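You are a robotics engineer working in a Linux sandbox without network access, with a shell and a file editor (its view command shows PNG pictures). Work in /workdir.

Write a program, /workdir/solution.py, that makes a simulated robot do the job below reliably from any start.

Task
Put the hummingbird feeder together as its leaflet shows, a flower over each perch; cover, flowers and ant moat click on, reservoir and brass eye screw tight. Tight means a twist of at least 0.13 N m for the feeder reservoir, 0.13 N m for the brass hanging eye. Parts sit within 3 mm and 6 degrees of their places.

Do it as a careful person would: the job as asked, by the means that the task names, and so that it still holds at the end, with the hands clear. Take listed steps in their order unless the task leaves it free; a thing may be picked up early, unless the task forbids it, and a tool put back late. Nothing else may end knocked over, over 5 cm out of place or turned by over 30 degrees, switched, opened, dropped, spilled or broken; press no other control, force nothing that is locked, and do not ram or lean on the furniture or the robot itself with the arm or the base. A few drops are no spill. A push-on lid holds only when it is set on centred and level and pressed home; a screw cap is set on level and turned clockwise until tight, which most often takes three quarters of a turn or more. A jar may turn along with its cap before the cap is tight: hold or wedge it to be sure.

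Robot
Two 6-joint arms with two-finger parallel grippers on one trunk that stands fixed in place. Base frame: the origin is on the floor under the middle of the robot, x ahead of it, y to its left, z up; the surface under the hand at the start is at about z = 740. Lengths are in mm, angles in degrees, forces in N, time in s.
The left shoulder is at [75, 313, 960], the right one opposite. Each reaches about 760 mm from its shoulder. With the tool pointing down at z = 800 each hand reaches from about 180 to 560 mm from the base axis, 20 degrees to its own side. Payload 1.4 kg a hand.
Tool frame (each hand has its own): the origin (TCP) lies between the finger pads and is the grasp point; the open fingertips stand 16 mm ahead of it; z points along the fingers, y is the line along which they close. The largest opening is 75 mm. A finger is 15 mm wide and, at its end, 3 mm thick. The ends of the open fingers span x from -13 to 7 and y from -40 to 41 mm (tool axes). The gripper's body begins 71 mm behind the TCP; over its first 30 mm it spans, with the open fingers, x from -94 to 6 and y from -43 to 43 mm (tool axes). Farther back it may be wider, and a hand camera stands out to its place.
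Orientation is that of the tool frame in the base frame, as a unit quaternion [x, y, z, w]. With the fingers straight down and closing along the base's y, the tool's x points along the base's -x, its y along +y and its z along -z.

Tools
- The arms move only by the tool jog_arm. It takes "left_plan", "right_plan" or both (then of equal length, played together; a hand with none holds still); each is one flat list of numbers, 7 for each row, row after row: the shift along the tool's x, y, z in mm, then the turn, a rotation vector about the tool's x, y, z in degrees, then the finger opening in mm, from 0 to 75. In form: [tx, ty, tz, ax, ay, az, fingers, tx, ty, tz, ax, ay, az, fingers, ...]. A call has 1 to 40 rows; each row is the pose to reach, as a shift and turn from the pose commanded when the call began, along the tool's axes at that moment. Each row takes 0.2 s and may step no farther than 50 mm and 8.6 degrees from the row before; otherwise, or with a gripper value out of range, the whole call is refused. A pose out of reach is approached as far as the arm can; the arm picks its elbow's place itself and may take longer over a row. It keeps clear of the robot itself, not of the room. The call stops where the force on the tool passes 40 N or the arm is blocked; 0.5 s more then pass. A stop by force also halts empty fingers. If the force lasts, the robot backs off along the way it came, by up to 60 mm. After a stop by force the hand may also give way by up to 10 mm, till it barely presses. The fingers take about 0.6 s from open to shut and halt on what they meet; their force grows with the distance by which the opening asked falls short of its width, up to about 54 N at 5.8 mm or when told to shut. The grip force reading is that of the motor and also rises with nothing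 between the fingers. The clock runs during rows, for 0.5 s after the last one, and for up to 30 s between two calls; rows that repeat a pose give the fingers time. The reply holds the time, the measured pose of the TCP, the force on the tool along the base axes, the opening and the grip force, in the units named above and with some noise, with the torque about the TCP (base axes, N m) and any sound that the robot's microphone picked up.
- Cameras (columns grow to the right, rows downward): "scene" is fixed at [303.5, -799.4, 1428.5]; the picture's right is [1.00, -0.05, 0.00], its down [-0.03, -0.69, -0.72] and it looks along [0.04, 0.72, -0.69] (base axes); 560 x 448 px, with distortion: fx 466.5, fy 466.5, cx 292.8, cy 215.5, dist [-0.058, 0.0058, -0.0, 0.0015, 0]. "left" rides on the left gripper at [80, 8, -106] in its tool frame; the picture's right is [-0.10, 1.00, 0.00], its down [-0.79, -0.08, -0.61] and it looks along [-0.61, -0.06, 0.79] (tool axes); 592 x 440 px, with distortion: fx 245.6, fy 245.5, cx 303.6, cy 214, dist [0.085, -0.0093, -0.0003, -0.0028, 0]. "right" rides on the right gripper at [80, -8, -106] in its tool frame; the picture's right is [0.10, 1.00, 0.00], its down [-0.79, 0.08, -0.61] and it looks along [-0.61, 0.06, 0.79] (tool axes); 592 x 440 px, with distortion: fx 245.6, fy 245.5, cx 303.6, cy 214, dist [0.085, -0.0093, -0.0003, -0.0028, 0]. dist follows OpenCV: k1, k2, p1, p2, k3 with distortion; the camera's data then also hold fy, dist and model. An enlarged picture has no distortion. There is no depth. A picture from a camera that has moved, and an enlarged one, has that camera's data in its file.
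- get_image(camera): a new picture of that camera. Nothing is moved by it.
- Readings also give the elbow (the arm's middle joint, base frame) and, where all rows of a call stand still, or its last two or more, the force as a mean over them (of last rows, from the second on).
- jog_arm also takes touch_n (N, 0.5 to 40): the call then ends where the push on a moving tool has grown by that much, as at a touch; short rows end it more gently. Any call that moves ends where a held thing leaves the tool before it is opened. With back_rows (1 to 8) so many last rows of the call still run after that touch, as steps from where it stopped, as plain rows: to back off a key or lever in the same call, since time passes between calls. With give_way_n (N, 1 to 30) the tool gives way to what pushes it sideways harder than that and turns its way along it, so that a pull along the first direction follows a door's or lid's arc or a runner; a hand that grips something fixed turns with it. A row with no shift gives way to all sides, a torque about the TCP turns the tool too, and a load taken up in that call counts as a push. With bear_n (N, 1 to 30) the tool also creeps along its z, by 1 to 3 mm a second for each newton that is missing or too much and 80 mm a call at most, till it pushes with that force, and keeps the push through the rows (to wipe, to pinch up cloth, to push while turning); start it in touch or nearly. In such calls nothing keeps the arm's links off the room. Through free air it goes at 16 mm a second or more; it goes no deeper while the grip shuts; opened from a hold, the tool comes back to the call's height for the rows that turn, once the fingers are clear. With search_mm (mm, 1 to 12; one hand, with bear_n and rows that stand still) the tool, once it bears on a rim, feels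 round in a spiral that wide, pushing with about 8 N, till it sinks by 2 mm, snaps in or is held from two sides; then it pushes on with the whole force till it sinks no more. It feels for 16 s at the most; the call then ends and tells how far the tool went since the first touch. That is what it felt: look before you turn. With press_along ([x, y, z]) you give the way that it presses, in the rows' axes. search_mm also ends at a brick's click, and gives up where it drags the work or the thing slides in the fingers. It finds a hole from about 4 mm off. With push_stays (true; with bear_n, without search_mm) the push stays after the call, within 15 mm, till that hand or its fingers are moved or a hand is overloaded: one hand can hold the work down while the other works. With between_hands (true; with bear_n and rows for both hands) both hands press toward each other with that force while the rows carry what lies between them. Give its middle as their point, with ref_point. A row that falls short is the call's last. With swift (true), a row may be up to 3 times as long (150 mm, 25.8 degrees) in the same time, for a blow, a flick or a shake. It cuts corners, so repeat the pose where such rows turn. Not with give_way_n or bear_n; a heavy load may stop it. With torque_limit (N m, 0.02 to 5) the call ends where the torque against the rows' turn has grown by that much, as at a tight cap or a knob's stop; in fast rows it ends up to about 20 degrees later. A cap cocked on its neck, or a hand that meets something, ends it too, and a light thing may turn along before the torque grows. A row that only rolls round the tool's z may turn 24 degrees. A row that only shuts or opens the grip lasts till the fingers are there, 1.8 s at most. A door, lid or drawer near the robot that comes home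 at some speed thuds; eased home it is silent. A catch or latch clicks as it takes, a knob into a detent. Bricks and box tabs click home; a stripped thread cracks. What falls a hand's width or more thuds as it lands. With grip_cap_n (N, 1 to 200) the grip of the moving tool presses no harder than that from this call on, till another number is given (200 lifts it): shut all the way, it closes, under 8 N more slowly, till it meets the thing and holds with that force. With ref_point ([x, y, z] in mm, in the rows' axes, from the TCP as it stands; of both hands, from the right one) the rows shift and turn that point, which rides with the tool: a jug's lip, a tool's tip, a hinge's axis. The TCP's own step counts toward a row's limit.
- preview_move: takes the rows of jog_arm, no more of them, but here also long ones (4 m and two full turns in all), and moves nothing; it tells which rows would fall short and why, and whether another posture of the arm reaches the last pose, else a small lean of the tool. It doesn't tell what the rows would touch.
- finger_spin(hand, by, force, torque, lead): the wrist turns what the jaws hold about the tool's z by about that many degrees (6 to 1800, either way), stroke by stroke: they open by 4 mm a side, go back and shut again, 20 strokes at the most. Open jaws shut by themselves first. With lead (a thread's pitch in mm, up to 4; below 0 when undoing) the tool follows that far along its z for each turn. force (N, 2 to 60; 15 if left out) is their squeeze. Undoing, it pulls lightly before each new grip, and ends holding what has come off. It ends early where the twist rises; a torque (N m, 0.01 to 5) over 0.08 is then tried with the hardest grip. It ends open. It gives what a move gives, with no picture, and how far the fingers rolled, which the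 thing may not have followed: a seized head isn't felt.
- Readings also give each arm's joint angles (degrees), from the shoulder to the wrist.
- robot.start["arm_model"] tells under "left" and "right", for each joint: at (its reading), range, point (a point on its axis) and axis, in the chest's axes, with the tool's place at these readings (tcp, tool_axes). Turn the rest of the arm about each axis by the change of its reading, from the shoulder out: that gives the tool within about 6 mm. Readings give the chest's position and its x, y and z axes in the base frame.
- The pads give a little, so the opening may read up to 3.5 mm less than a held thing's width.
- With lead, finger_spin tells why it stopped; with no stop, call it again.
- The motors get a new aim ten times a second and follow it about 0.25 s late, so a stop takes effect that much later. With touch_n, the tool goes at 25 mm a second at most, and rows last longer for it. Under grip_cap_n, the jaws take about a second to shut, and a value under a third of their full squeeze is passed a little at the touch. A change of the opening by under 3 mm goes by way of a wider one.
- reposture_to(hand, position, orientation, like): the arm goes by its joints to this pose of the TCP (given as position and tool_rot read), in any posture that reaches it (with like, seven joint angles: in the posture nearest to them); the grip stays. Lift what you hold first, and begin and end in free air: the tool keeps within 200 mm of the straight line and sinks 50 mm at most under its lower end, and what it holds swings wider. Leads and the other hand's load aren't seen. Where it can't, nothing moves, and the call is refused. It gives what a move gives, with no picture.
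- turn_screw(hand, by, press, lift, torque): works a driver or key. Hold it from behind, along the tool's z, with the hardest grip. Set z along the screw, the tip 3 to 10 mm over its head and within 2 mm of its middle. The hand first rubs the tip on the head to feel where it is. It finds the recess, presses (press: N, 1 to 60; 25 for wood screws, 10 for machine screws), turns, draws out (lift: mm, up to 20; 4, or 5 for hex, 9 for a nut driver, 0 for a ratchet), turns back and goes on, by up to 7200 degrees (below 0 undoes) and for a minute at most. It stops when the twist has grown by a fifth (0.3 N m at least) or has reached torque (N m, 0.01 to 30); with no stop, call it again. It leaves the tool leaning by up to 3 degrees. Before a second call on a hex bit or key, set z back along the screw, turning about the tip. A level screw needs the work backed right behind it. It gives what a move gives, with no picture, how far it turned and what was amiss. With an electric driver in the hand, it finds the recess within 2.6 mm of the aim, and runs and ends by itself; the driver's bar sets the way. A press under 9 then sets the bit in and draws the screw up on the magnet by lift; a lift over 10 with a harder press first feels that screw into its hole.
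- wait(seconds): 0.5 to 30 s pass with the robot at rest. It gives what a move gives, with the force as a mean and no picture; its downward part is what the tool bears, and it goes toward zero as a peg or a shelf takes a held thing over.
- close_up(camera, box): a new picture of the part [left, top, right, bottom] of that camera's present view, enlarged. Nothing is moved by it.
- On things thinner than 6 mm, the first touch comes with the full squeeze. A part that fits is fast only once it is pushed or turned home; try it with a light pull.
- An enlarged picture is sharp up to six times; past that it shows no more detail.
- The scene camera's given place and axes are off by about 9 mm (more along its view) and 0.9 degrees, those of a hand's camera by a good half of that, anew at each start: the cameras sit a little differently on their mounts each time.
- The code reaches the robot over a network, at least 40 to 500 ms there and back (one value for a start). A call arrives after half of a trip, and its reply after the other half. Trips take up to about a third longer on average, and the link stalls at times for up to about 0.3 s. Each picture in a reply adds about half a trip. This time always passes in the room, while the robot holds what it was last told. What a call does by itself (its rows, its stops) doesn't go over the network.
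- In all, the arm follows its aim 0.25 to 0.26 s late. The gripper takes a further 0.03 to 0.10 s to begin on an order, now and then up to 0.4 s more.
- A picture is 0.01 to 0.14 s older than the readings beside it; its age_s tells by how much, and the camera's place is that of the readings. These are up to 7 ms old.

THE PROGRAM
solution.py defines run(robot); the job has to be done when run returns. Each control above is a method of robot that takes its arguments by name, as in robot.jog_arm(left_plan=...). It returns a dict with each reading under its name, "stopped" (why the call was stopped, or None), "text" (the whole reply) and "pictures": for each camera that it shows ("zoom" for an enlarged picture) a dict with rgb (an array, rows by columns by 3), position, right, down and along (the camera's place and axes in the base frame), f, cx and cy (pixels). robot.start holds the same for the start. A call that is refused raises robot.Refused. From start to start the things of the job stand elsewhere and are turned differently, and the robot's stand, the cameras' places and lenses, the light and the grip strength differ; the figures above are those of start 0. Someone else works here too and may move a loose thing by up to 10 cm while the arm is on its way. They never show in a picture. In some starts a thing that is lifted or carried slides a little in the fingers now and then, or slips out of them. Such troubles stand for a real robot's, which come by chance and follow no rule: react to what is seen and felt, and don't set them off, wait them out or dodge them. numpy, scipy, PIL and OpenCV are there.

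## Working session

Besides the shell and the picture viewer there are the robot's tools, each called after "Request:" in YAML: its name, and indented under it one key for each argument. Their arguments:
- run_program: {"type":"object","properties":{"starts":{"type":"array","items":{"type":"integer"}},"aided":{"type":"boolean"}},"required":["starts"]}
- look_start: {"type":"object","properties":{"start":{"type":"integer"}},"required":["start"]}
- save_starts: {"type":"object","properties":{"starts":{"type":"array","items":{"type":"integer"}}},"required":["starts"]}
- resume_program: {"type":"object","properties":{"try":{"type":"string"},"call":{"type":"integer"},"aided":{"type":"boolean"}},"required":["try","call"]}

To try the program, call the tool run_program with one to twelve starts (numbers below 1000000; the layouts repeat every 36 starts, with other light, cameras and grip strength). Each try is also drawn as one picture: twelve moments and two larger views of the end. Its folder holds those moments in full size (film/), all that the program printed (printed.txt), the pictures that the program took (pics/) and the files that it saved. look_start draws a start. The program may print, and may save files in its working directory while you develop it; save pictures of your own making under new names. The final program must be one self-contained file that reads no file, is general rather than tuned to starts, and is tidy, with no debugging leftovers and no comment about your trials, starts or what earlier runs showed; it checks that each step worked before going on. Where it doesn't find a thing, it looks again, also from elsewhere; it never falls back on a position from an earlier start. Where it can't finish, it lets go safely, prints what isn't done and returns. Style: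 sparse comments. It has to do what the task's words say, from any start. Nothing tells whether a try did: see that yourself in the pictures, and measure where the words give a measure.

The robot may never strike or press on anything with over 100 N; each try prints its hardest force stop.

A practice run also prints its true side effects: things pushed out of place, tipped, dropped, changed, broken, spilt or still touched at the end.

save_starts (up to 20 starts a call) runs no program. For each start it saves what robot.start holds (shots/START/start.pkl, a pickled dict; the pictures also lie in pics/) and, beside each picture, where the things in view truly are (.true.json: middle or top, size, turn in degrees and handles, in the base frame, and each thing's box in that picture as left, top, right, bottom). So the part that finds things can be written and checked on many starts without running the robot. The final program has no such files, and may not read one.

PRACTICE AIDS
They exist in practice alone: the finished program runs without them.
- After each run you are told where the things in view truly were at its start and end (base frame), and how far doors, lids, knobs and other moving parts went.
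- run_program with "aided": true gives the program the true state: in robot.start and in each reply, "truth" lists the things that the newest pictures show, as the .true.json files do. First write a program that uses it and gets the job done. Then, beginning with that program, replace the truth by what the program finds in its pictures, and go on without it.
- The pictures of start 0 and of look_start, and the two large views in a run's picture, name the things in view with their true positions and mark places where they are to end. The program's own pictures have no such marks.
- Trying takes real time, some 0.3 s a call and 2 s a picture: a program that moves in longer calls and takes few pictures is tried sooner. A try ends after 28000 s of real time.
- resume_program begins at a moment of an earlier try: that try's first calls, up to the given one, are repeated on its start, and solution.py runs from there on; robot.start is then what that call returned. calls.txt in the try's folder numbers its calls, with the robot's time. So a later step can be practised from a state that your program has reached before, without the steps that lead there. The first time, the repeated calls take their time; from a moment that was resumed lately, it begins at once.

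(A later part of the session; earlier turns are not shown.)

```bash
cd /workdir; wc -l src/*.py; cat src/l_job.py
```

```text
   105 src/a_geom.py
   121 src/b_mesh.py
   120 src/c_parts.py
   230 src/d_vision.py
    66 src/e_kin.py
   239 src/f_arm.py
   115 src/g_world.py
   237 src/h_find.py
   383 src/i_plan.py
   307 src/j_cell.py
   172 src/k_hands.py
   386 src/l_job.py
  2481 total
# ---------------------------------------------------------------- the job

# How deep a part must sink to have found its hole, the push that it may need for that, and those that take it home.
FITS = {"cover": (4, 0, (5, 10, 16)), "perch": (4, 0, (2,)), "flower": (3.5, 8, (12, 18, 25)), "gasket": (0, 0, ()),
        "reservoir": (3, 0, ()), "moat": (3, 0, (6, 12, 18)), "eye": (2, 0, ())}
# A thread's pitch, its whole turn, the push and the twist that tighten it, and the opening between strokes.
Thread = collections.namedtuple("Thread", "pitch turn force twist opening")
THREADS = {"reservoir": Thread(3.4, 735, 14, 0.2, 75), "eye": Thread(1.1, 1065, 14, 0.18, 58)}
# Where a fingertip may press a part that clicks on.
PRESS_SPOTS = {"cover": (44, 12.5), "moat": (25, 34), "flower": (0, 18)}


def about(axis, angle, T, pitch=0.0):
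    """T screwed about the z of a pose."""
    return axis @ pose(rot_z(angle), (0, 0, pitch * angle / 360)) @ inv(axis) @ T


class Search:
    """The errors with which a part may be seen against its hole, largest along the camera's ray, and their weights."""

    def __init__(self, ray):
        random, n = np.random.default_rng(0), 8000
        self.errors = 0.5 * random.normal(size=(n, 3)) + 1.3 * random.normal(size=(n, 1)) * unit(ray)
        self.errors *= random.choice([1, 1, 1, 2.5], (n, 1))
        self.weights = np.ones(n)

    @property
    def rise(self):
        return np.average(self.errors[:, 2], weights=self.weights)

    def aim(self):
        chance = np.histogram2d(*-self.errors[:, :2].T, 49, [(-6.125, 6.125)] * 2, weights=self.weights)[0]
        return (np.array(divmod(np.argmax(cv2.GaussianBlur(chance, (0, 0), 2.8)), 49)) - 24) / 4

    def missed(self, landed, ledge):
        """Notes where the foot came to rest, from the middle of the hole's rim. Toward a ledge it rests higher."""
        truly = landed + self.errors
        self.weights *= 1 - 0.88 * np.exp(-norm(truly[:, :2], axis=1) ** 4)
        self.weights *= np.exp(-(truly[:, 2] + 0.4 - 4.1 * (truly @ ledge > 2.6)) ** 2 / 1.3) + 0.06


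class Job(Hands):
    """The steps of the leaflet."""

    known, unease, patience = False, 0, 12

    def sight_seat(self, arm, parent, reach):
        """Sights the base and, far above it, the moat as well."""
        self.sight(arm, self.base, reach)
        if parent.kind == "moat":
            view = self.close_up(arm, parent, 10)
            found = fit([view], parent.shape, parent.T, 3, (3, 3, 0.7, 0.5, 0.5, 1))
            DEV.fit(view, parent.shape, parent.T, found, "top")  # dev
            if found.score > 0.6:
                parent.put(shifted(parent.T, (found.T - parent.T)[:3, 3] * (1, 1, 0)), parent.parent)

    def land(self, arm, offset):
        """Lowers the load until it stops or is in its hole. Returns where it stopped, or None if it went in."""
        part = arm.load
        deep, force, _ = FITS[part.kind]
        DEV.path = [offset()]  # dev
        for _ in range(4):
            before = offset()
            if before[2] > 0:
                arm.dip(before[2] + 1.5, part.foot)
            else:
                arm.glide(raised(arm.T, min(-deep - 2 - before[2], -2)), 2, rest=1)
            DEV.path.append(offset())  # dev
            if offset()[2] < 0.5 - deep or offset()[2] > before[2] - 0.7:
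                break
        landed = np.r_[before[:2], offset()[2]]
        if force and offset()[2] > -deep:
            arm.push(force, apply(inv(arm.T), part.foot))
            DEV.path.append(offset())  # dev
        return landed if deep and offset()[2] > 0.5 - deep else None

    def has_slid(self, arm):
        part, pose_before, foot = arm.load, arm.load.pose, arm.load.foot
        if self.check_hold(arm) and norm(part.foot - foot) > 1.3:
            return True
        part.pose = pose_before
        return False

    def enter(self, arm, parent, seat):
        """Starts the load into its hole. After a miss it lifts a little and lands on the likeliest spot left."""
        part, entry = arm.load, ENTRY[arm.load.kind]
        ledge = -(parent.T @ seat)[:3, 0] * (part.kind == "perch")

        def hand_at(height, aside=(0, 0)):
            return shifted(parent.T @ seat, (*aside, entry + height)) @ inv(part.pose)

        def tip():
            return apply(inv(arm.T), part.foot)

        def offset():
            return part.foot - apply(hand_at(-search.rise), tip())

        self.travel(arm, self.above(arm, hand_at(6), 26))
        arm.rest(2)
        if not self.check_hold(arm):
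            raise Trouble("the %s is not seen in the fingers" % part.kind)
        self.sight(arm, self.base)
        arm.glide(hand_at(5), 10, rest=1)
        arm.settle(hand_at(4.5), 1.5, tip(), tries=3)
        for attempt in range(18):
            if attempt == 0 or attempt % 3 == 2 and self.has_slid(arm) or not self.track(arm):
                self.sight_seat(arm, parent, 3)
                search = Search(part.foot - (arm.T @ arm.eye)[:3, 3])
            arm.settle(hand_at(-search.rise, search.aim()), 0.35, tip(), tries=6, rise=0)
            self.base.stay = None
            landed = self.land(arm, offset)
            DEV.say("peck", part.kind, search.aim(), "rise %.1f" % search.rise, *DEV.path, "F", arm.force)  # dev
            if landed is None:
                return
            search.missed(landed - UP * search.rise, ledge)
            rim = max(offset()[2], 0)
            for _ in range(3):
                if offset()[2] < rim + 1.5:
                    arm.dip(offset()[2] - rim - 3, part.foot)
        arm.failures.append(arm.T)
        raise Trouble("the %s did not find its hole" % part.kind)

    def free_seats(self, kind):
        return [seat for seat in SEATS[kind][1] if all(norm((part.pose - seat)[:2, 3]) > 9 for part in self.fitted(kind))]

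    def fit_part(self, kind):
        """Takes a loose part of a kind, puts it on a free seat and checks that it sits there."""
        if not self.loose(kind):
            raise Trouble("no loose %s is in sight" % kind)
        part = min(self.loose(kind), key=lambda part: norm(part.middle - self.base.middle))
        parent = next(thing for thing in self.things if thing.kind == SEATS[kind][0])
        seats = [seat @ pose(rot_z(a)) for seat in self.free_seats(kind) for a in range(0, 360, TURN_STEPS[kind])]
        early = ENTRY[kind] * (kind == "gasket")
        DEV.say("=====", kind)  # dev
        arm, goal = self.fetch(part, raised(parent.T @ np.array(seats), early))
        seat = min(seats, key=lambda seat: norm(gap(parent.T @ seat, goal)))
        snaps = self.snaps
        self.enter(arm, parent, seat)
        tip = part.pose[:3, 3]
        if kind != "gasket":
            left = THREADS[kind].pitch * THREADS[kind].turn / 360 if kind in THREADS else 0
            arm.glide(raised(arm.T, (parent.T @ seat - part.T)[2, 3] + left - 1), 3, rest=1)
            DEV.say("down", gap(parent.T @ seat, part.T), arm.force)  # dev
        if kind in THREADS:
            self.base.put(shifted(self.base.T, (part.T - parent.T @ seat)[:3, 3] * (1, 1, 0)))
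        for force in FITS[kind][2]:
            if self.snaps == snaps:
                arm.push(force, tip)
                DEV.say("push", force, gap(parent.T @ seat, part.T), arm.force, self.snaps - snaps)  # dev
        arm.load = None
        part.parent, part.hand, part.pose = parent, None, seat
        part.firm = kind in ("perch", "gasket") or kind in PRESS_SPOTS and self.snaps > snaps
        if kind in THREADS:
            return self.tighten(part, arm)
        if kind == "cover":
            self.seat_cover(part, COVER_LEAD)
        self.let_go(arm, {"cover": 20, "moat": 18}.get(kind, 10))
        self.withdraw(arm)
        self.check_fit(arm, part)

    def check_fit(self, arm, part):
        arm.rest(1, 75)
        if part.kind == "cover":
            self.measure_cover(arm)
        else:
            self.sight(arm, self.base)
        view = self.close_up(arm, part, 10)
        DEV.fit(view, part.shape, part.T, fit([view], part.shape, part.T, 3, (3, 3, 3, 5, 5, 5)), "seated " + part.kind)  # dev
        if self.shows(view, part) is False:
            self.things.remove(part)
            raise Trouble("the %s is not on its seat" % part.kind)

    def press(self, part):
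        """Presses a part with the shut fingertips; tells whether it clicked."""
        radius, height = PRESS_SPOTS[part.kind]
        spots = [pose(rot_z(a)) @ pose(rot_y(lean) @ rot_z(yaw) @ DOWN, (radius, 0, height)) @ pose(p=(0, 0, -16))
                 for a in range(45, 360, 90) for lean in range(0, 41, 10) for yaw in range(0, 360, 30)]
        poses = part.T @ np.array(spots)
        options = [(cost, arm, [backed(T, 6), backed(T, 40)])
                   for arm in self.arms for cost, T in zip(working_strain(arm, poses, 40), poses)]
        arm, (near, far) = easiest(options, 2, self.things, 3)
        spot, snaps, tip = inv(part.T) @ backed(near, -6), self.snaps, (0, 0, 16)
        self.travel(arm, far)
        arm.rest(2, 40)
        self.sight(arm, self.base)
        arm.grip(0)
        arm.glide(backed(part.T @ spot, 6), 12, rest=1)
        arm.settle(backed(part.T @ spot, 6), 1.5, tip, tries=2)
        arm.glide(backed(part.T @ spot, -2), 2.5, rest=1)
        for force in (6, 12, 20):
            if self.snaps == snaps:
                arm.push(force, tip)
        DEV.say("pressed", part.kind, gap(part.T @ spot, arm.T), arm.force, self.snaps - snaps)  # dev
        arm.push(0, tip, 2)
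        arm.glide(backed(arm.T, 40), 15, rest=1)
        self.base.stay, part.firm = None, True
        return self.snaps > snaps

    def secure(self):
        """Presses home whatever was heard to come loose."""
        for part in self.fitted("cover") + self.fitted("moat") + self.fitted("flower"):
            if self.popped:
                self.press(part)
        self.popped = 0

    def span(self, arm, axis, T):
        """How far an arm can turn clockwise about an axis from a pose."""
        poses = np.array([about(axis, -a, T) for a in range(0, 271, 10)])
        others = [thing for thing in self.things if thing.root is not self.base]
        fair = (arm.angles(poses)[1] > 4) & (np.abs(np.diff(arm.angles(poses[[0, *range(28)]])[0][:, 5])) < 40)
        count = np.argmin(np.r_[fair, False])
        while count > 1 and room(poses[:count:2], 60, others) < 12:
            count -= 2
        return 10 * (count - 1)

    def regrip(self, part, arm):
        """Takes a threaded part from above, as far back as the wrist goes. Without an arm at it, one comes first."""
        holds = [grasp for grasp in grasps(part.kind) if grasp.lean == -10 and not grasp.cost]
        holds = [grasp for grasp in holds if grasp.width == min(hold.width for hold in holds)]
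        span, hand, grasp = max(((self.span(hand, part.T, part.T @ grasp.T), hand, grasp)
                                 for hand in ([arm] if arm else self.arms) for grasp in holds), key=lambda entry: entry[0])
        if span < 30:
            raise Trouble("no hand can turn the %s here" % part.kind)
        opening, there, swung = THREADS[part.kind].opening, part.T @ grasp.T, False
        if arm:
            now = arm.T
            turn = (heading(there[:, 1]) - heading(now[:, 1])) % 360
            for by in (turn, turn - 360):
                way = [between(about(part.T, by * k, now), about(part.T, by * (k - 1), there), k)
                       for k in np.linspace(0, 1, int(abs(by) / 8) + 8)[1:]]
                q, spare = arm.angles(np.array(way))
                if not swung and spare.min() > 2 and np.abs(np.diff(q, axis=0)).max() < 30:
                    swung = arm.follow(way, rest=1)
            if not swung:
                self.withdraw(arm)
        if not swung:
            self.travel(hand, way_out(hand, there, opening, self.things))
            hand.rest(3, opening)
            self.sight(hand, self.base)
            hand.glide(part.T @ grasp.T, 12, rest=1)
        self.sight_seat(hand, part.parent, 3)
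        hand.settle(part.T @ grasp.T, 1.0, tries=3)
        hand.grip(0)
        DEV.say("regrip", part.kind, "span", span, "width %.1f of %.1f" % (hand.width, grasp.width), bool(swung))  # dev
        if abs(hand.width + 0.8 - grasp.width) > 4:
            raise Trouble("the %s is not between the fingers" % part.kind)
        return hand

    def stroke(self, arm, part, most, pace, force):
        """Bears down on a threaded part and turns it clockwise; tells how far, and whether the twist stopped it."""
        pitch, twist = THREADS[part.kind].pitch, THREADS[part.kind].twist
        axis, tip = part.T, apply(inv(arm.T), part.T[:3, 3])
        arm.push(force, tip)
        start = arm.T
        angles = np.arange(pace, min(self.span(arm, axis, start), most) + 1, pace)
        stopped = len(angles) and arm.follow([about(axis, -a, start, pitch) for a in angles], rest=1, force=force,
                                             tip=tip, torque_limit=twist)["stopped"]
        turned = (heading(start[:, 1]) - heading(arm.T[:, 1]) + 30) % 360 - 30
        DEV.say("stroke", part.kind, "%.0f of %s" % (turned, angles[-1:]), bool(stopped), arm.force, arm.torque)  # dev
        part.pose = part.pose @ pose(rot_z(-turned))
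        part.turned += turned
        self.base.stay = None
        return turned, bool(stopped)

    def straighten_cover(self, arm, reservoir):
        """By the tight reservoir in the fingers, pries the cover loose, turns it back and clicks it on again."""
        start, tip = arm.T, apply(inv(arm.T), reservoir.foot)
        edge = pose(rot_z(heading(start[:, 1])), self.base.foot) @ pose(p=(59, 0, 0))
        for tilt in (1.5, 3, 4.5):
            if not self.popped:
                arm.follow([edge @ pose(rot_y(tilt)) @ inv(edge) @ start], rest=2, force=12, tip=tip)
                DEV.say("pry", tilt, gap(start, arm.T), arm.force, self.popped)  # dev
        arm.glide(raised(arm.T, 2), 1)
        arm.glide(raised(start, 3), 1, rest=1)
        for _ in range(3):
            self.base.stay = None
            turn = self.measure_cover(arm)
            if self.popped and abs(turn) > 1.5:
                arm.follow([about(reservoir.T, -a, arm.T) for a in np.linspace(0, turn, int(abs(turn) / 2) + 3)[1:]], rest=2)
        arm.glide(raised(arm.T, start[2, 3] - arm.T[2, 3] - 1), 1.5, rest=1)
        for force in (5, 10):
            if self.popped:
                arm.push(force, tip)
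        arm.push(0, tip, 2)
        DEV.say("straightened", self.popped)  # dev

    def tighten(self, part, arm=None):
        """Screws a part home stroke by stroke, until the twist keeps stopping the hand.

        While the thread runs freely the hand is light, so as not to lever the cover off, and it only nudges the eye round.
        For the rest of the way it bears down, so that the table keeps the base from turning.
        """
        arm, thread, stops = arm or self.regrip(part, None), THREADS[part.kind], 0
        for _ in range(14):
            free = thread.turn - 60 - part.turned
            loosely = free > 15 and part.turned > 60 and arm.width < 10
            if loosely:
                arm.grip(arm.width + 5)
            if free < 15 or self.stroke(arm, part, free, 7, 0 if loosely else 2)[1] and not loosely:
                force, stopped = thread.force + np.clip(-free / 30 - 5, 0, 10), True
                while stopped and not part.firm:
                    turned, stopped = self.stroke(arm, part, 130, 3 if stops == 0 else 2, force)
                    stops = stopped * (1 + stops * (turned < 12))
                    part.firm = stops >= (2 if part.turned > thread.turn - 25 else 5)
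            arm.push(0, (0, 0, 0), 2)
            held = part.T
            self.sight(arm, self.base, 8)
            part.put(pose(held[:3, :3], part.T[:3, 3]), part.parent)
            for _ in range(2 * (part.firm and part.kind == "reservoir")):
                if abs(self.measure_cover(arm)) < 3.5 - DEV.pry:
                    break
                self.straighten_cover(arm, part)
                DEV.pry = 0  # dev
            arm.grip(thread.opening)
            DEV.say("turned %.0f" % part.turned, part.firm)  # dev
            if part.firm or self.popped:
                return self.withdraw(arm)
            arm = self.regrip(part, arm)
        raise Trouble("the %s does not come tight" % part.kind)

    def undone(self):
        """The kinds of parts that are not all firmly in place, in the leaflet's order."""
        return [kind for kind in ORDER if sum(part.firm for part in self.fitted(kind)) < COUNTS[kind]]

    def arrange(self, kind):
        """Moves the feeder if the next parts are better fitted with it elsewhere."""
        early, late = self.loose("cover", "perch", "flower"), self.loose("gasket", "reservoir", "moat", "eye")
        seats, unease, self.unease = self.free_seats("perch"), self.unease, 0
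        if kind not in ("cover", "perch", "flower"):
            self.move_base(15, lambda poses: screwing_costs(self.arms, poses, late))
        elif unease or not self.fitted("cover"):
            self.move_base(90 if len(seats) in (0, 4) else 360, lambda poses: trimming_costs(self.arms, poses, early, seats)
                           + np.minimum(screwing_costs(self.arms, poses, late), DETOUR + 4), unease)

    def step(self):
        """Does the next thing that is to be done."""
        if self.popped:
            return self.secure()
        kind = self.undone()[0]
        self.arrange(kind)
        for part in self.fitted(kind):
            if not part.firm:
                return self.tighten(part) if kind in THREADS else self.press(part)
        self.fit_part(kind)

    def clear_hands(self):
        """Sets down what is held, opens the fingers and takes the arm away."""
        arm = self.working
        if arm is not None:
            if arm.load is not None:
                arm.push(0, (0, 0, 0), 2)
                arm.glide(self.above(arm, arm.T, 30), 10)
                self.set_aside(arm)
            else:
                if arm.opening < 2:
                    self.let_go(arm, 18)
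                self.withdraw(arm)
            self.park(arm)

    def assemble(self):
        troubles = 0
        while troubles < self.patience:
            try:
                if not self.known:
                    self.clear_hands()
                    self.survey()
                    self.known = True
                while self.popped or self.undone():
                    self.step()
                    DEV.save(self)  # dev
                for turn in (-75, 75):
                    self.audit(self.visit(self.arms, apply(self.base.T, (0, 0, 60)), 330, turn))
                DEV.say("final cover", self.measure_cover(self.working))  # dev
                if not self.undone():
                    break
            except Trouble as trouble:
                print("Starting over from a new look:", trouble)
                DEV.trouble(self, trouble)  # dev
                troubles, self.known, self.unease = troubles + 1, False, 12 if isinstance(trouble, Stuck) else 0.1
        with contextlib.suppress(Trouble):
            self.clear_hands()
        print("Not done: " + ", ".join(self.undone()) if self.undone() else "The feeder is assembled.")


def run(robot):
    Job(robot).assemble()
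```

```bash
cd /workdir; cat src/j_cell.py src/k_hands.py
```

```text
# ---------------------------------------------------------------- looking

# The places of the tool from which an arm surveys its half of the table: x, y and lean.
SURVEY = ((400, 300, 5), (260, 440, 0), (500, 440, 20), (500, 170, 20), (260, 150, 0))


class Cell:
    """The robot and what it knows of the things on the table."""

    def __init__(self, robot):
        self.robot = robot
        self.arms = [Arm(self.call, hand, robot.start) for hand in HANDS]
        self.base, self.table = Thing("base", pose(p=(0, 0, -TABLE))), None
        self.things = [Thing("robot", pose(p=(0, 0, TABLE))), self.base]
        self.stays, self.blanks, self.working = [], [], None
        self.snaps = self.popped = self.surveys = 0

    def loose(self, *kinds):
        return [thing for thing in self.things if thing.kind in kinds and thing.parent is None]

    def fitted(self, *kinds):
        return [thing for thing in self.things if thing.kind in kinds and thing.parent is not None]

    def call(self, name, **arguments):
        try:
            reply = getattr(self.robot, name)(**arguments)
        except self.robot.Refused as refusal:
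            raise Refusal("%s was refused: %s" % (name, refusal))
        DEV.log(name, arguments, reply)  # dev
        for sound in re.findall("snap|pop", str(reply.get("heard"))):
            self.snaps += sound == "snap"
            self.popped = max(self.popped + (1 if sound == "pop" else -1), 0)
        for arm in self.arms if "left_position" in reply else ():
            arm.read(reply)
            if arm.load is not None and arm.width < min(arm.held_width - 2.5, 0.7 * arm.held_width):
                part, arm.load, arm.lost = arm.load, None, True
                part.put(raised(part.T, TABLE - part.T[2, 3]))
                raise Trouble("the %s slipped out of the fingers" % part.kind)
        return reply

    def travel(self, arm, T):
        """Takes an arm to a pose through free air, once the other is out of the way."""
        if self.working not in (None, arm):
            self.park(self.working)
        self.working = arm
        goal, spare = arm.angles(T)
        if spare < 1.5:
            raise Trouble("out of the %s arm's reach" % arm.hand)
        for q in route(arm, goal, self.things):
            arm.jump(q)

    def park(self, arm):
        options = [(k, arm, [pose(DOWN, (x, y * arm.side, 990))]) for k, (x, y) in enumerate(((280, 480), (190, 560)))]
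        self.travel(arm, easiest(options, 75, self.things, 25)[1][0])
        self.working = None

    def visit(self, arms, point, distance, turn=0.0):
        """Brings a camera to rest at a distance from a point."""
        arm, T = viewpoint(arms, point, distance, self.things, turn)
        self.travel(arm, T)
        arm.rest(3, 75)
        return arm

    def close_up(self, arm, thing, spare):
        """An enlarged picture of a part, with the other parts nearby noted as hiding it."""
        view = arm.close_up(apply(thing.T, thing.shape.shell), spare)
        self.screen(view, thing)
        return view

    def others(self, thing):
        """All things but this one; the base and its cover count as one."""
        return [other for other in self.things if other is not thing
                and not ({thing.kind, other.kind} == {"base", "cover"} and thing.root is other.root)]

    def screen(self, view, thing):
        for other in self.others(thing):
            if other.shape and norm(other.middle - thing.middle) < 230:
                view.hide(other.shape, other.T, 1.5)

    def sight(self, arm, thing, reach=4.0):
        """Corrects the place of a part that is about where it is believed to be; otherwise looks around for it."""
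        view = self.close_up(arm, thing, 8 + reach)
        found = fit([view], thing.shape, thing.T, reach, (8, 8, 3, 1.5, 1.5, 8))
        DEV.fit(view, thing.shape, thing.T, found, thing.kind)  # dev
        if found.score < (0.68 if thing is self.base else 0.6):
            return self.locate(arm, thing, 45)
        self.note(view, thing, found)
        return view

    def track(self, arm):
        """Follows the base if it has slid a little, and leaves all else as it was seen. Tells whether it could."""
        base = self.base
        view = self.close_up(arm, base, 11)
        found = fit([view], base.shape, base.T, 3, (4, 4, 0.02, 0.02, 0.02, 4))
        DEV.fit(view, base.shape, base.T, found, "track")  # dev
        if found.score > 0.62:
            base.put(found.T)
        return found.score > 0.62

    def base_fits(self, view, spare):
        """Fits of the base by the colours of all that is on it, with their worth."""
        base = self.base
        members = [(part.shape, inv(base.T) @ part.T) for part in [base] + self.fitted("perch", "flower", "moat")]
        T = best_cover(view, members, base.T, spare)
        fits = [fit([view], base.shape, T, reach, (12, 12, 18, 5, 5, 10), 9) for reach in (3, 10)]
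        DEV.say("  guess base", gap(base.T, T), [round(found.score, 2) for found in fits])  # dev
        return [(found.score * min(1, found.shown / 0.25) + 0.45, found) for found in fits]

    def part_fits(self, view, thing):
        """Fits of a part to the patches of its colour that are nearer to it than to others, with their worth."""
        shape, valid = thing.shape, unhidden(view, self.things)
        rivals = [other for other in self.loose(*SHAPES) if alike(other, thing)]
        guesses, results = [], []
        for blob in blobs(view, shape.colour, valid):
            matches = match_blob(view, blob, valid, shape, resting_poses(thing.kind))
            by_rest = {round(T[2, 3]): (overlap, T, blob) for overlap, T in matches[::-1] if overlap > 0.3}
            guesses += [(overlap, T, blob) for overlap, T, blob in by_rest.values()
                        if min(rivals, key=lambda other: norm(other.middle - apply(T, shape.middle))) is thing]
        for _, T, blob in sorted(guesses, key=lambda guess: -guess[0])[:4]:
            found = fit([view], shape, T, 3 + shape.radius / 9, (12, 12, 2 + shape.radius / 5, 5, 5, 10), 9)
            drawn = (view.silhouette(shape, found.T) > 0) & valid
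            overlap = (drawn & blob).sum() / (drawn | blob).sum()
            DEV.say("  guess", "%.2f z %.1f -> score %.2f overlap %.2f" % (_, T[2, 3] - TABLE, found.score, overlap))  # dev
            results.append((found.score * min(1, found.shown / 0.3) + overlap, found))
        return results

    def locate(self, arm, thing, spare):
        """Finds anew how a loose part lies, within spare of where it is believed to be."""
        view = self.close_up(arm, thing, spare)
        results = self.base_fits(view, spare) if thing is self.base else self.part_fits(view, thing)
        worth, found = max(results, key=lambda result: result[0], default=(0, Fit(thing.T)))
        DEV.fit(view, thing.shape, thing.T, found, "locate " + thing.kind)  # dev
        if worth < 1.05:
            self.blanks.append(Thing(thing.kind, thing.T))
            raise Trouble("the %s is not where it was" % thing.kind)
        if thing.kind == "cover":
            found.T = turned_to_holes(view, found.T)
        found.T = nearest_turn(thing.kind, found.T, thing.T)
        thing.stay = thing.stay if self.table is None else None
        self.note(view, thing, found)
        return view

    def note(self, view, thing, found):
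        """Takes a fit as a part's place and, if it stands level, learns the arm's errors from it."""
        level = thing.kind != "perch" and found.T[2, 2] > 0.975
        if level and thing.kind in ("base", "cover", "moat") and found.score > 0.75 and found.shown > 0.4:
            if thing.stay is None:
                thing.stay = Stay(thing.kind, found.T)
                self.stays = self.stays[:1] + self.stays[1:][-14:] + [thing.stay]
            thing.stay.add(view, found)
            calibrate(self.arms, self.stays, 3 if self.table is None else 1)
            before, view.T = view.T, view.arm.camera(view.bent)
            found.T = view.T @ inv(before) @ found.T
        rest = levelled(found.T) if level else found.T
        low = apply(rest, thing.shape.shell)[:, 2].min() - TABLE
        propped = any(other.distance(thing.middle) < 16 for other in self.loose("board", "stand"))
        on_table = thing is self.base or abs(low) < 4 and not propped
        thing.put(found.blend(raised(rest, -low), (99, 99, 0.6 if on_table else 99, *[0.25 if level else 9] * 2, 99)))
        thing.examined = True

    def examine(self, thing):
        """Goes to look at a loose part and at those right beside it."""
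        for _ in range(3):
            expected, turn = thing.middle, (0, -50, 50)[(self.surveys - 1 + thing.looks) % 3]
            arm = self.visit(self.arms, expected, 150 + 1.2 * thing.shape.radius, turn)
            self.locate(arm, thing, 40)
            if norm(thing.middle - expected) < 25:
                break
        for other in self.loose(*SHAPES):
            if not other.examined and thing.distance(other.middle) < other.shape.radius + 30:
                with contextlib.suppress(Trouble):
                    self.locate(arm, other, 25)
        return arm

    def tour(self):
        """Pictures of the whole table; each tour takes them from other places than the last."""
        views, aside = [], (0, 1, -1)[self.surveys % 3]
        self.surveys += 1
        for arm in sorted(self.arms, key=lambda arm: arm is not self.working):
            for x, y, lean in SURVEY:
                T = pose(rot_y(-lean) @ rot_z(25 * aside) @ DOWN, (x, y * arm.side - 35 * aside, 980))
                if room([T], 75, self.things) > 20 and arm.angles(T)[1] > 2:
                    self.travel(arm, T)
                    arm.rest(2, 75)
                    if arm.mount is arm.given_mount:
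                        find_mount(arm)
                    views.append(arm.picture())
        return views

    def find_base(self, views):
        base, guesses = self.base, [(1, self.base.T)] * (self.table is not None)
        for view in views:
            valid = unhidden(view, self.loose("leaflet"))
            for blob in blobs(view, "red", valid):
                for overlap, T in match_blob(view, blob, valid, base.shape, resting_poses("base"))[:1]:
                    if overlap > (0.3 if self.fitted("cover") else 0.45):
                        found = fit([view], base.shape, T, 14, (25, 25, 25, 6, 6, 10))
                        guesses.append((overlap * found.score ** 2 * found.shown ** 0.5, T))
        DEV.say("base guesses", [(round(w, 2), T[:2, 3].round()) for w, T in sorted(guesses, key=lambda g: -g[0])])  # dev
        for _, T in sorted(guesses, key=lambda guess: -guess[0])[:4]:
            base.put(nearest_turn("base", T, base.T))
            base.stay = None
            with contextlib.suppress(Trouble):
                arm = self.visit(self.arms, base.middle, 300)
                self.locate(arm, base, 50)
                return arm
        raise Trouble("the base is not to be seen")

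    def tune(self):
        """Learns the errors of both arms by looking at the base from several sides."""
        for arm in sorted(self.arms, key=lambda arm: arm is not self.working):
            for distance, turn in ((240, 80), (240, -80), (320, 20), (210, 0)):
                with contextlib.suppress(Trouble):
                    self.locate(self.visit([arm], self.base.middle, distance, turn), self.base, 40)
            DEV.say("errors", arm.hand, arm.errors)  # dev

    def find_loose(self, views, kinds, table):
        """Replaces the loose parts of these kinds, and the furniture, by what the views show."""
        self.things = [thing for thing in self.things if thing.kind == "robot" or thing.root is self.base] + table.things
        found = detect(views, kinds, self.things, table)
        for kind in kinds:
            ranked = [(weight * 0.3 ** sum(blank.kind == kind and norm(blank.middle - thing.middle) < 25
                                           for blank in self.blanks), thing) for weight, thing in found if thing.kind == kind]
            ranked.sort(key=lambda entry: -entry[0])
            DEV.say("found", kind, [(round(w, 2), t.middle.round()) for w, t in ranked[:COUNTS[kind] + 1]])  # dev
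            self.things += [thing for _, thing in ranked[:COUNTS[kind] - len(self.fitted(kind))]]

    def survey(self):
        """Finds everything anew."""
        if self.surveys == 0:
            for arm in self.arms:
                arm.balance = colour_balance(arm.lens)
                self.park(arm)
        views = self.tour()
        self.find_loose(views, ["reservoir"], Table(views))
        arm = self.find_base(views)
        if self.table is None:
            self.tune()
        else:
            self.audit(arm)
        for view in views:
            view.T = view.arm.camera(view.bent)
        self.table = Table(views)
        self.find_loose(views, [kind for kind in ORDER if len(self.fitted(kind)) < COUNTS[kind]], self.table)
        DEV.survey(self)  # dev

    def shows(self, view, part):
        """Whether a part is seen at its place; None if that is hidden or unclear."""
        view.unhide()
        self.screen(view, part)
        if part.kind == "reservoir":
            found = fit([view], part.shape, part.T, 4, (3, 3, 3, 2, 2, 1))
            DEV.fit(view, part.shape, part.T, found, "seated reservoir")  # dev
            shown, share = found.shown, found.score
        else:
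            shown, share = presence(view, part.shape, part.T, view.open)
        DEV.say("  shows", part.kind, "%.2f %.2f" % (shown, share))  # dev
        return None if shown < 0.15 or 0.35 < share < 0.5 else bool(share > 0.4)

    def audit(self, arm):
        """Looks which seats of the feeder are taken, and corrects what is believed."""
        self.sight(arm, self.base, 8)
        view = arm.close_up(apply(self.base.T, np.vstack([circle(110, 20), circle(30, 225)])))
        for kind in ORDER[1:]:
            for parent, seat in itertools.product([self.base] if kind == "perch" else self.fitted(SEATS[kind][0]),
                                                  SEATS[kind][1]):
                known = [part for part in self.fitted(kind) if norm((part.pose - seat)[:2, 3]) < 9]
                part = known[0] if known else Thing(kind, seat)
                part.parent = parent
                settled = kind == "gasket" and self.fitted("reservoir") or kind == "reservoir" and part.firm
                seen = None if settled else self.shows(view, part)
                if seen and not known:
                    part.firm = kind in ("perch", "gasket")
                    self.things.append(part)
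                if seen is False and known:
                    self.things = [thing for thing in self.things if not thing.rides_on(part)]

    def turn_of(self, view, parts):
        """How far a ring of parts on the feeder is turned from where it is believed to be."""
        T, ring = self.base.T, joined([(part.shape, inv(self.base.T) @ part.T) for part in parts])
        found = fit([view], ring, best_cover(view, [(ring, np.eye(4))], T, 5), 2, (3, 3, 1, 0.5, 0.5, 4))
        DEV.fit(view, ring, T, found, "ring " + parts[0].kind)  # dev
        return gap(T, found.T)[5]

    def measure_cover(self, arm):
        """Finds how far the cover is turned on the base, by its flowers and the perches or else by its holes."""
        cover, flowers = self.fitted("cover")[0], self.fitted("flower")
        view = self.sight(arm, self.base)
        view.unhide()
        if flowers:
            view = arm.close_up(apply(self.base.T, circle(110, 20)))
            for part in self.fitted("reservoir", "moat"):
                view.hide(part.shape, part.T, 1.5)
            turn = self.turn_of(view, flowers)
            view.hide(cover.shape, cover.T, 1.0)
            turn -= self.turn_of(view, self.fitted("perch"))
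        else:
            found = fit([view], cover.shape, turned_to_holes(view, cover.T), 1.5, (0.3, 0.3, 0.3, 0.2, 0.2, 2))
            DEV.fit(view, cover.shape, cover.T, found, "holes")  # dev
            turn = gap(cover.T, found.T)[5]
        self.seat_cover(cover, wrap(heading(cover.pose[:, 0]) + turn, 90))
        DEV.say("cover turn %.1f" % heading(cover.pose[:, 0]))  # dev
        return heading(cover.pose[:, 0])

    def seat_cover(self, cover, turn):
        cover.parent, cover.hand, cover.pose = self.base, None, pose(rot_z(turn), SEATS["cover"][1][0][:3, 3])
        self.base.shape = joined([(SHAPES["base"], np.eye(4)), (cover.shape, cover.pose)])
# ---------------------------------------------------------------- handling

class Hands(Cell):
    """Taking, carrying and setting down."""

    def check_hold(self, arm):
        """Finds how the load sits in the fingers, also if it has slid or swung."""
        part = arm.load
        view = self.close_up(arm, part, 14)
        view.T = arm.eye
        best = fit([view], part.shape, part.pose, 3, (2, 1, 1.5, 2, 4, 2))
        if best.score < 0.75:
            starts = [pose(rot_y(turn), (x, 0, z)) @ part.pose for turn, x, z in (
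                (0, 0, 0), (14, 0, 0), (-14, 0, 0), (28, 0, 0), (-28, 0, 0), (0, 5, 0), (0, -5, 0), (0, 0, 5), (0, 0, 10))]
            if part.kind in ("base", "flower"):
                starts += [part.pose @ pose(rot_z(turn)) for turn in (-16, -8, 8, 16, 30)]
            other = max((fit([view], part.shape, T, 5, (4, 1, 4, 2, 8, 4)) for T in starts), key=lambda found: found.score)
            DEV.say("  hold %.2f, other %.2f" % (best.score, other.score))  # dev
            best = other if other.score > max(best.score + 0.08, 0.62) else best
        if part.kind == "cover":
            best.T = turned_to_holes(view, best.T)
        DEV.fit(view, part.shape, part.pose, best, "held " + part.kind)  # dev
        if best.score > 0.52:
            part.pose = best.T
        return best.score > 0.52

    def take(self, part, plan):
        """From just behind a grasp, closes on a part and lifts it."""
        arm, grasp = plan.arm, plan.grasp
        stand_off = np.clip(22 - apply(inv(grasp.T), part.shape.shell)[:, 2].min(), 12, 45)
        at, part.source = part.T @ grasp.T, part.T
        arm.failures.append(at)
        arm.glide(backed(at, stand_off), rest=1)
        arm.settle(backed(at, stand_off), 2.0, tries=2)
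        self.sight(arm, part)
        if norm(gap(at, part.T @ grasp.T)) > 8:
            self.withdraw(arm)
            return False
        at = part.T @ grasp.T
        arm.glide(at, 8)
        if arm.settle(at, 1.2, tries=4, rise=1.0) > 4.5:
            DEV.say("did not arrive", gap(arm.T, at))  # dev
            part.examined = False
            self.withdraw(arm)
            return False
        DEV.say("at grasp", gap(arm.T, at))  # dev
        DEV.fit(self.close_up(arm, part, 14), part.shape, part.T, Fit(part.T), "at", True)  # dev
        arm.grip(0)
        DEV.say("gripped %.1f of %.1f" % (arm.width, grasp.width))  # dev
        part.examined, part.stay = False, None
        if abs(arm.width + 0.8 - grasp.width) > 3.5 or arm.width < 1.5:
            arm.grip(plan.opening)
            self.withdraw(arm)
            return False
        part.put(part.T, hand=arm)
        part.pose[1, 3] -= apply(part.pose, grasp.T[:3, 3])[1]
        arm.load, arm.held_width = part, arm.width
        arm.glide(self.above(arm, arm.T, 45), 15, rest=1)
        if self.check_hold(arm):
            arm.failures.pop()
            return True
        arm.glide(raised(at, 4), 8, rest=1)
        self.let_go(arm, 14)
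        self.withdraw(arm)
        return False

    def above(self, arm, T, height):
        """The pose raised by as much of a height as the arm can reach."""
        poses = np.array([raised(T, by) for by in np.linspace(height, 0, 9)])
        return poses[np.argmax(arm.angles(poses)[1] > 3)]

    def withdraw(self, arm):
        arm.glide(way_out(arm, arm.T, max(arm.width, 0), self.things), 15, rest=1)

    def let_go(self, arm, extra=10):
        """Opens the fingers, with no push left in the arm."""
        part = arm.load
        arm.push(0, (0, 0, 0), 2)
        if part is not None:
            part.put(part.T)
        arm.load = None
        arm.grip(arm.width + extra)

    def set_down(self, arm, goal):
        part = arm.load
        self.travel(arm, self.above(arm, goal @ inv(part.pose), 35))
        arm.rest(2)
        self.check_hold(arm)
        there = goal @ inv(part.pose)
        arm.glide(raised(there, 6), 10, rest=1)
        arm.settle(raised(there, 6), 2.0, tries=2)
        arm.glide(raised(arm.T, there[2, 3] - arm.T[2, 3] - 2), 2.5, rest=1)
        DEV.say("set down", part.kind, goal[:2, 3].round(), gap(goal, part.T), arm.force)  # dev
        self.let_go(arm, 14)
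        part.examined, part.stay = False, None
        self.withdraw(arm)

    def stops(self, part, every_rest=False, taboo=()):
        taboo = list(taboo) + [self.base.T] * (part is not self.base)
        return stopovers(part, free_spots(self.table, part, self.things, taboo), every_rest)

    def plan(self, part, goals):
        """The next move that brings a part toward one of its goals, and the stops if it ends at one."""
        best, via = choose(self.arms, part, goals, self.things), None
        for every_rest in (False, True):
            if best is None or best.cost > DETOUR + 2 and not every_rest:
                stops, falls = self.stops(part, every_rest)
                costs = remaining_costs(self.arms, part, stops, falls, goals, self.things)
                detour = choose(self.arms, part, stops, self.things, costs, best.cost if best else np.inf)
                if detour is not None:
                    best, via = detour, (stops, 2 * costs)
        if best is None:
            self.blanks.append(Thing(part.kind, part.T))
            raise Stuck("no way was found to take the %s" % part.kind)
        DEV.plan(part, best, via)  # dev
        return best, via

    def fetch(self, part, goals):
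        """Takes a part, by way of the table if need be. Returns the arm and the goal that it is held for."""
        for _ in range(7):
            if not part.examined:
                self.examine(part)
            plan, via = self.plan(part, goals)
            arm, planned = plan.arm, part.T
            self.travel(arm, backed(planned @ plan.grasp.T, 55))
            arm.rest(3, plan.opening)
            self.sight(arm, part)
            change = gap(planned @ plan.grasp.T, part.T @ plan.grasp.T)
            if norm(change[:3]) > 12 or norm(change[3:]) > 15 or strain(arm, (part.T @ plan.grasp.T)[None]) == np.inf:
                continue
            if self.take(part, plan):
                goal = None if via else best_goal(arm, goals, self.things)
                if goal is not None:
                    return arm, goal
                self.set_aside(arm, via)
            else:
                part.looks += 1
        raise Trouble("the %s could not be taken" % part.kind)

    def set_aside(self, arm, via=None):
        """Sets the load down on the table, at one of the stops given if it can."""
        part = arm.load
        goal = None
        for drop in (0, 4) * bool(via):
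            goal = best_goal(arm, raised(via[0], drop), self.things, via[1]) if goal is None else goal
        for drop, every_rest in itertools.product((0, 4, 9), (False, True)):
            if goal is None:
                stops = raised(self.stops(part, every_rest)[0], drop)
                goal = best_goal(arm, stops, self.things, norm(stops[:, :3, 3] - part.middle, axis=1) / 150)
        self.set_down(arm, raised(part.source, 4) if goal is None else goal)

    def move_base(self, period, cost_of, unease=0.0):
        """Brings the base to the place that costs least, clearing that first.

        Its turn there matters up to a period. To stay costs unease more.
        """
        base, places = self.base, work_places(self.table, self.base, self.things, range(0, period, max(15, period // 12)))
        costs = cost_of(np.array([T for T, _, _ in places])) + [crowding for _, crowding, _ in places]
        costs[0] += unease
        for k in np.argsort(costs)[:25]:
            T, _, blocking = places[k]
            if k == 0 or costs[k] == np.inf:
                break
            goals = np.array([T @ pose(rot_z(a)) for a in range(0, 360, period)])
            if choose(self.arms, base, goals, [thing for thing in self.things if thing not in blocking], 0.0):
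                DEV.say("move base", T[:2, 3], "%.1f for %.1f" % (costs[k], costs[0]), [b.kind for b in blocking])  # dev
                for part in blocking:
                    self.set_down(*self.fetch(part, self.stops(part, taboo=[T])[0]))
                self.set_down(*self.fetch(base, goals))
                self.examine(base)
                return
        DEV.say("base stays %.1f" % costs[0])  # dev
```

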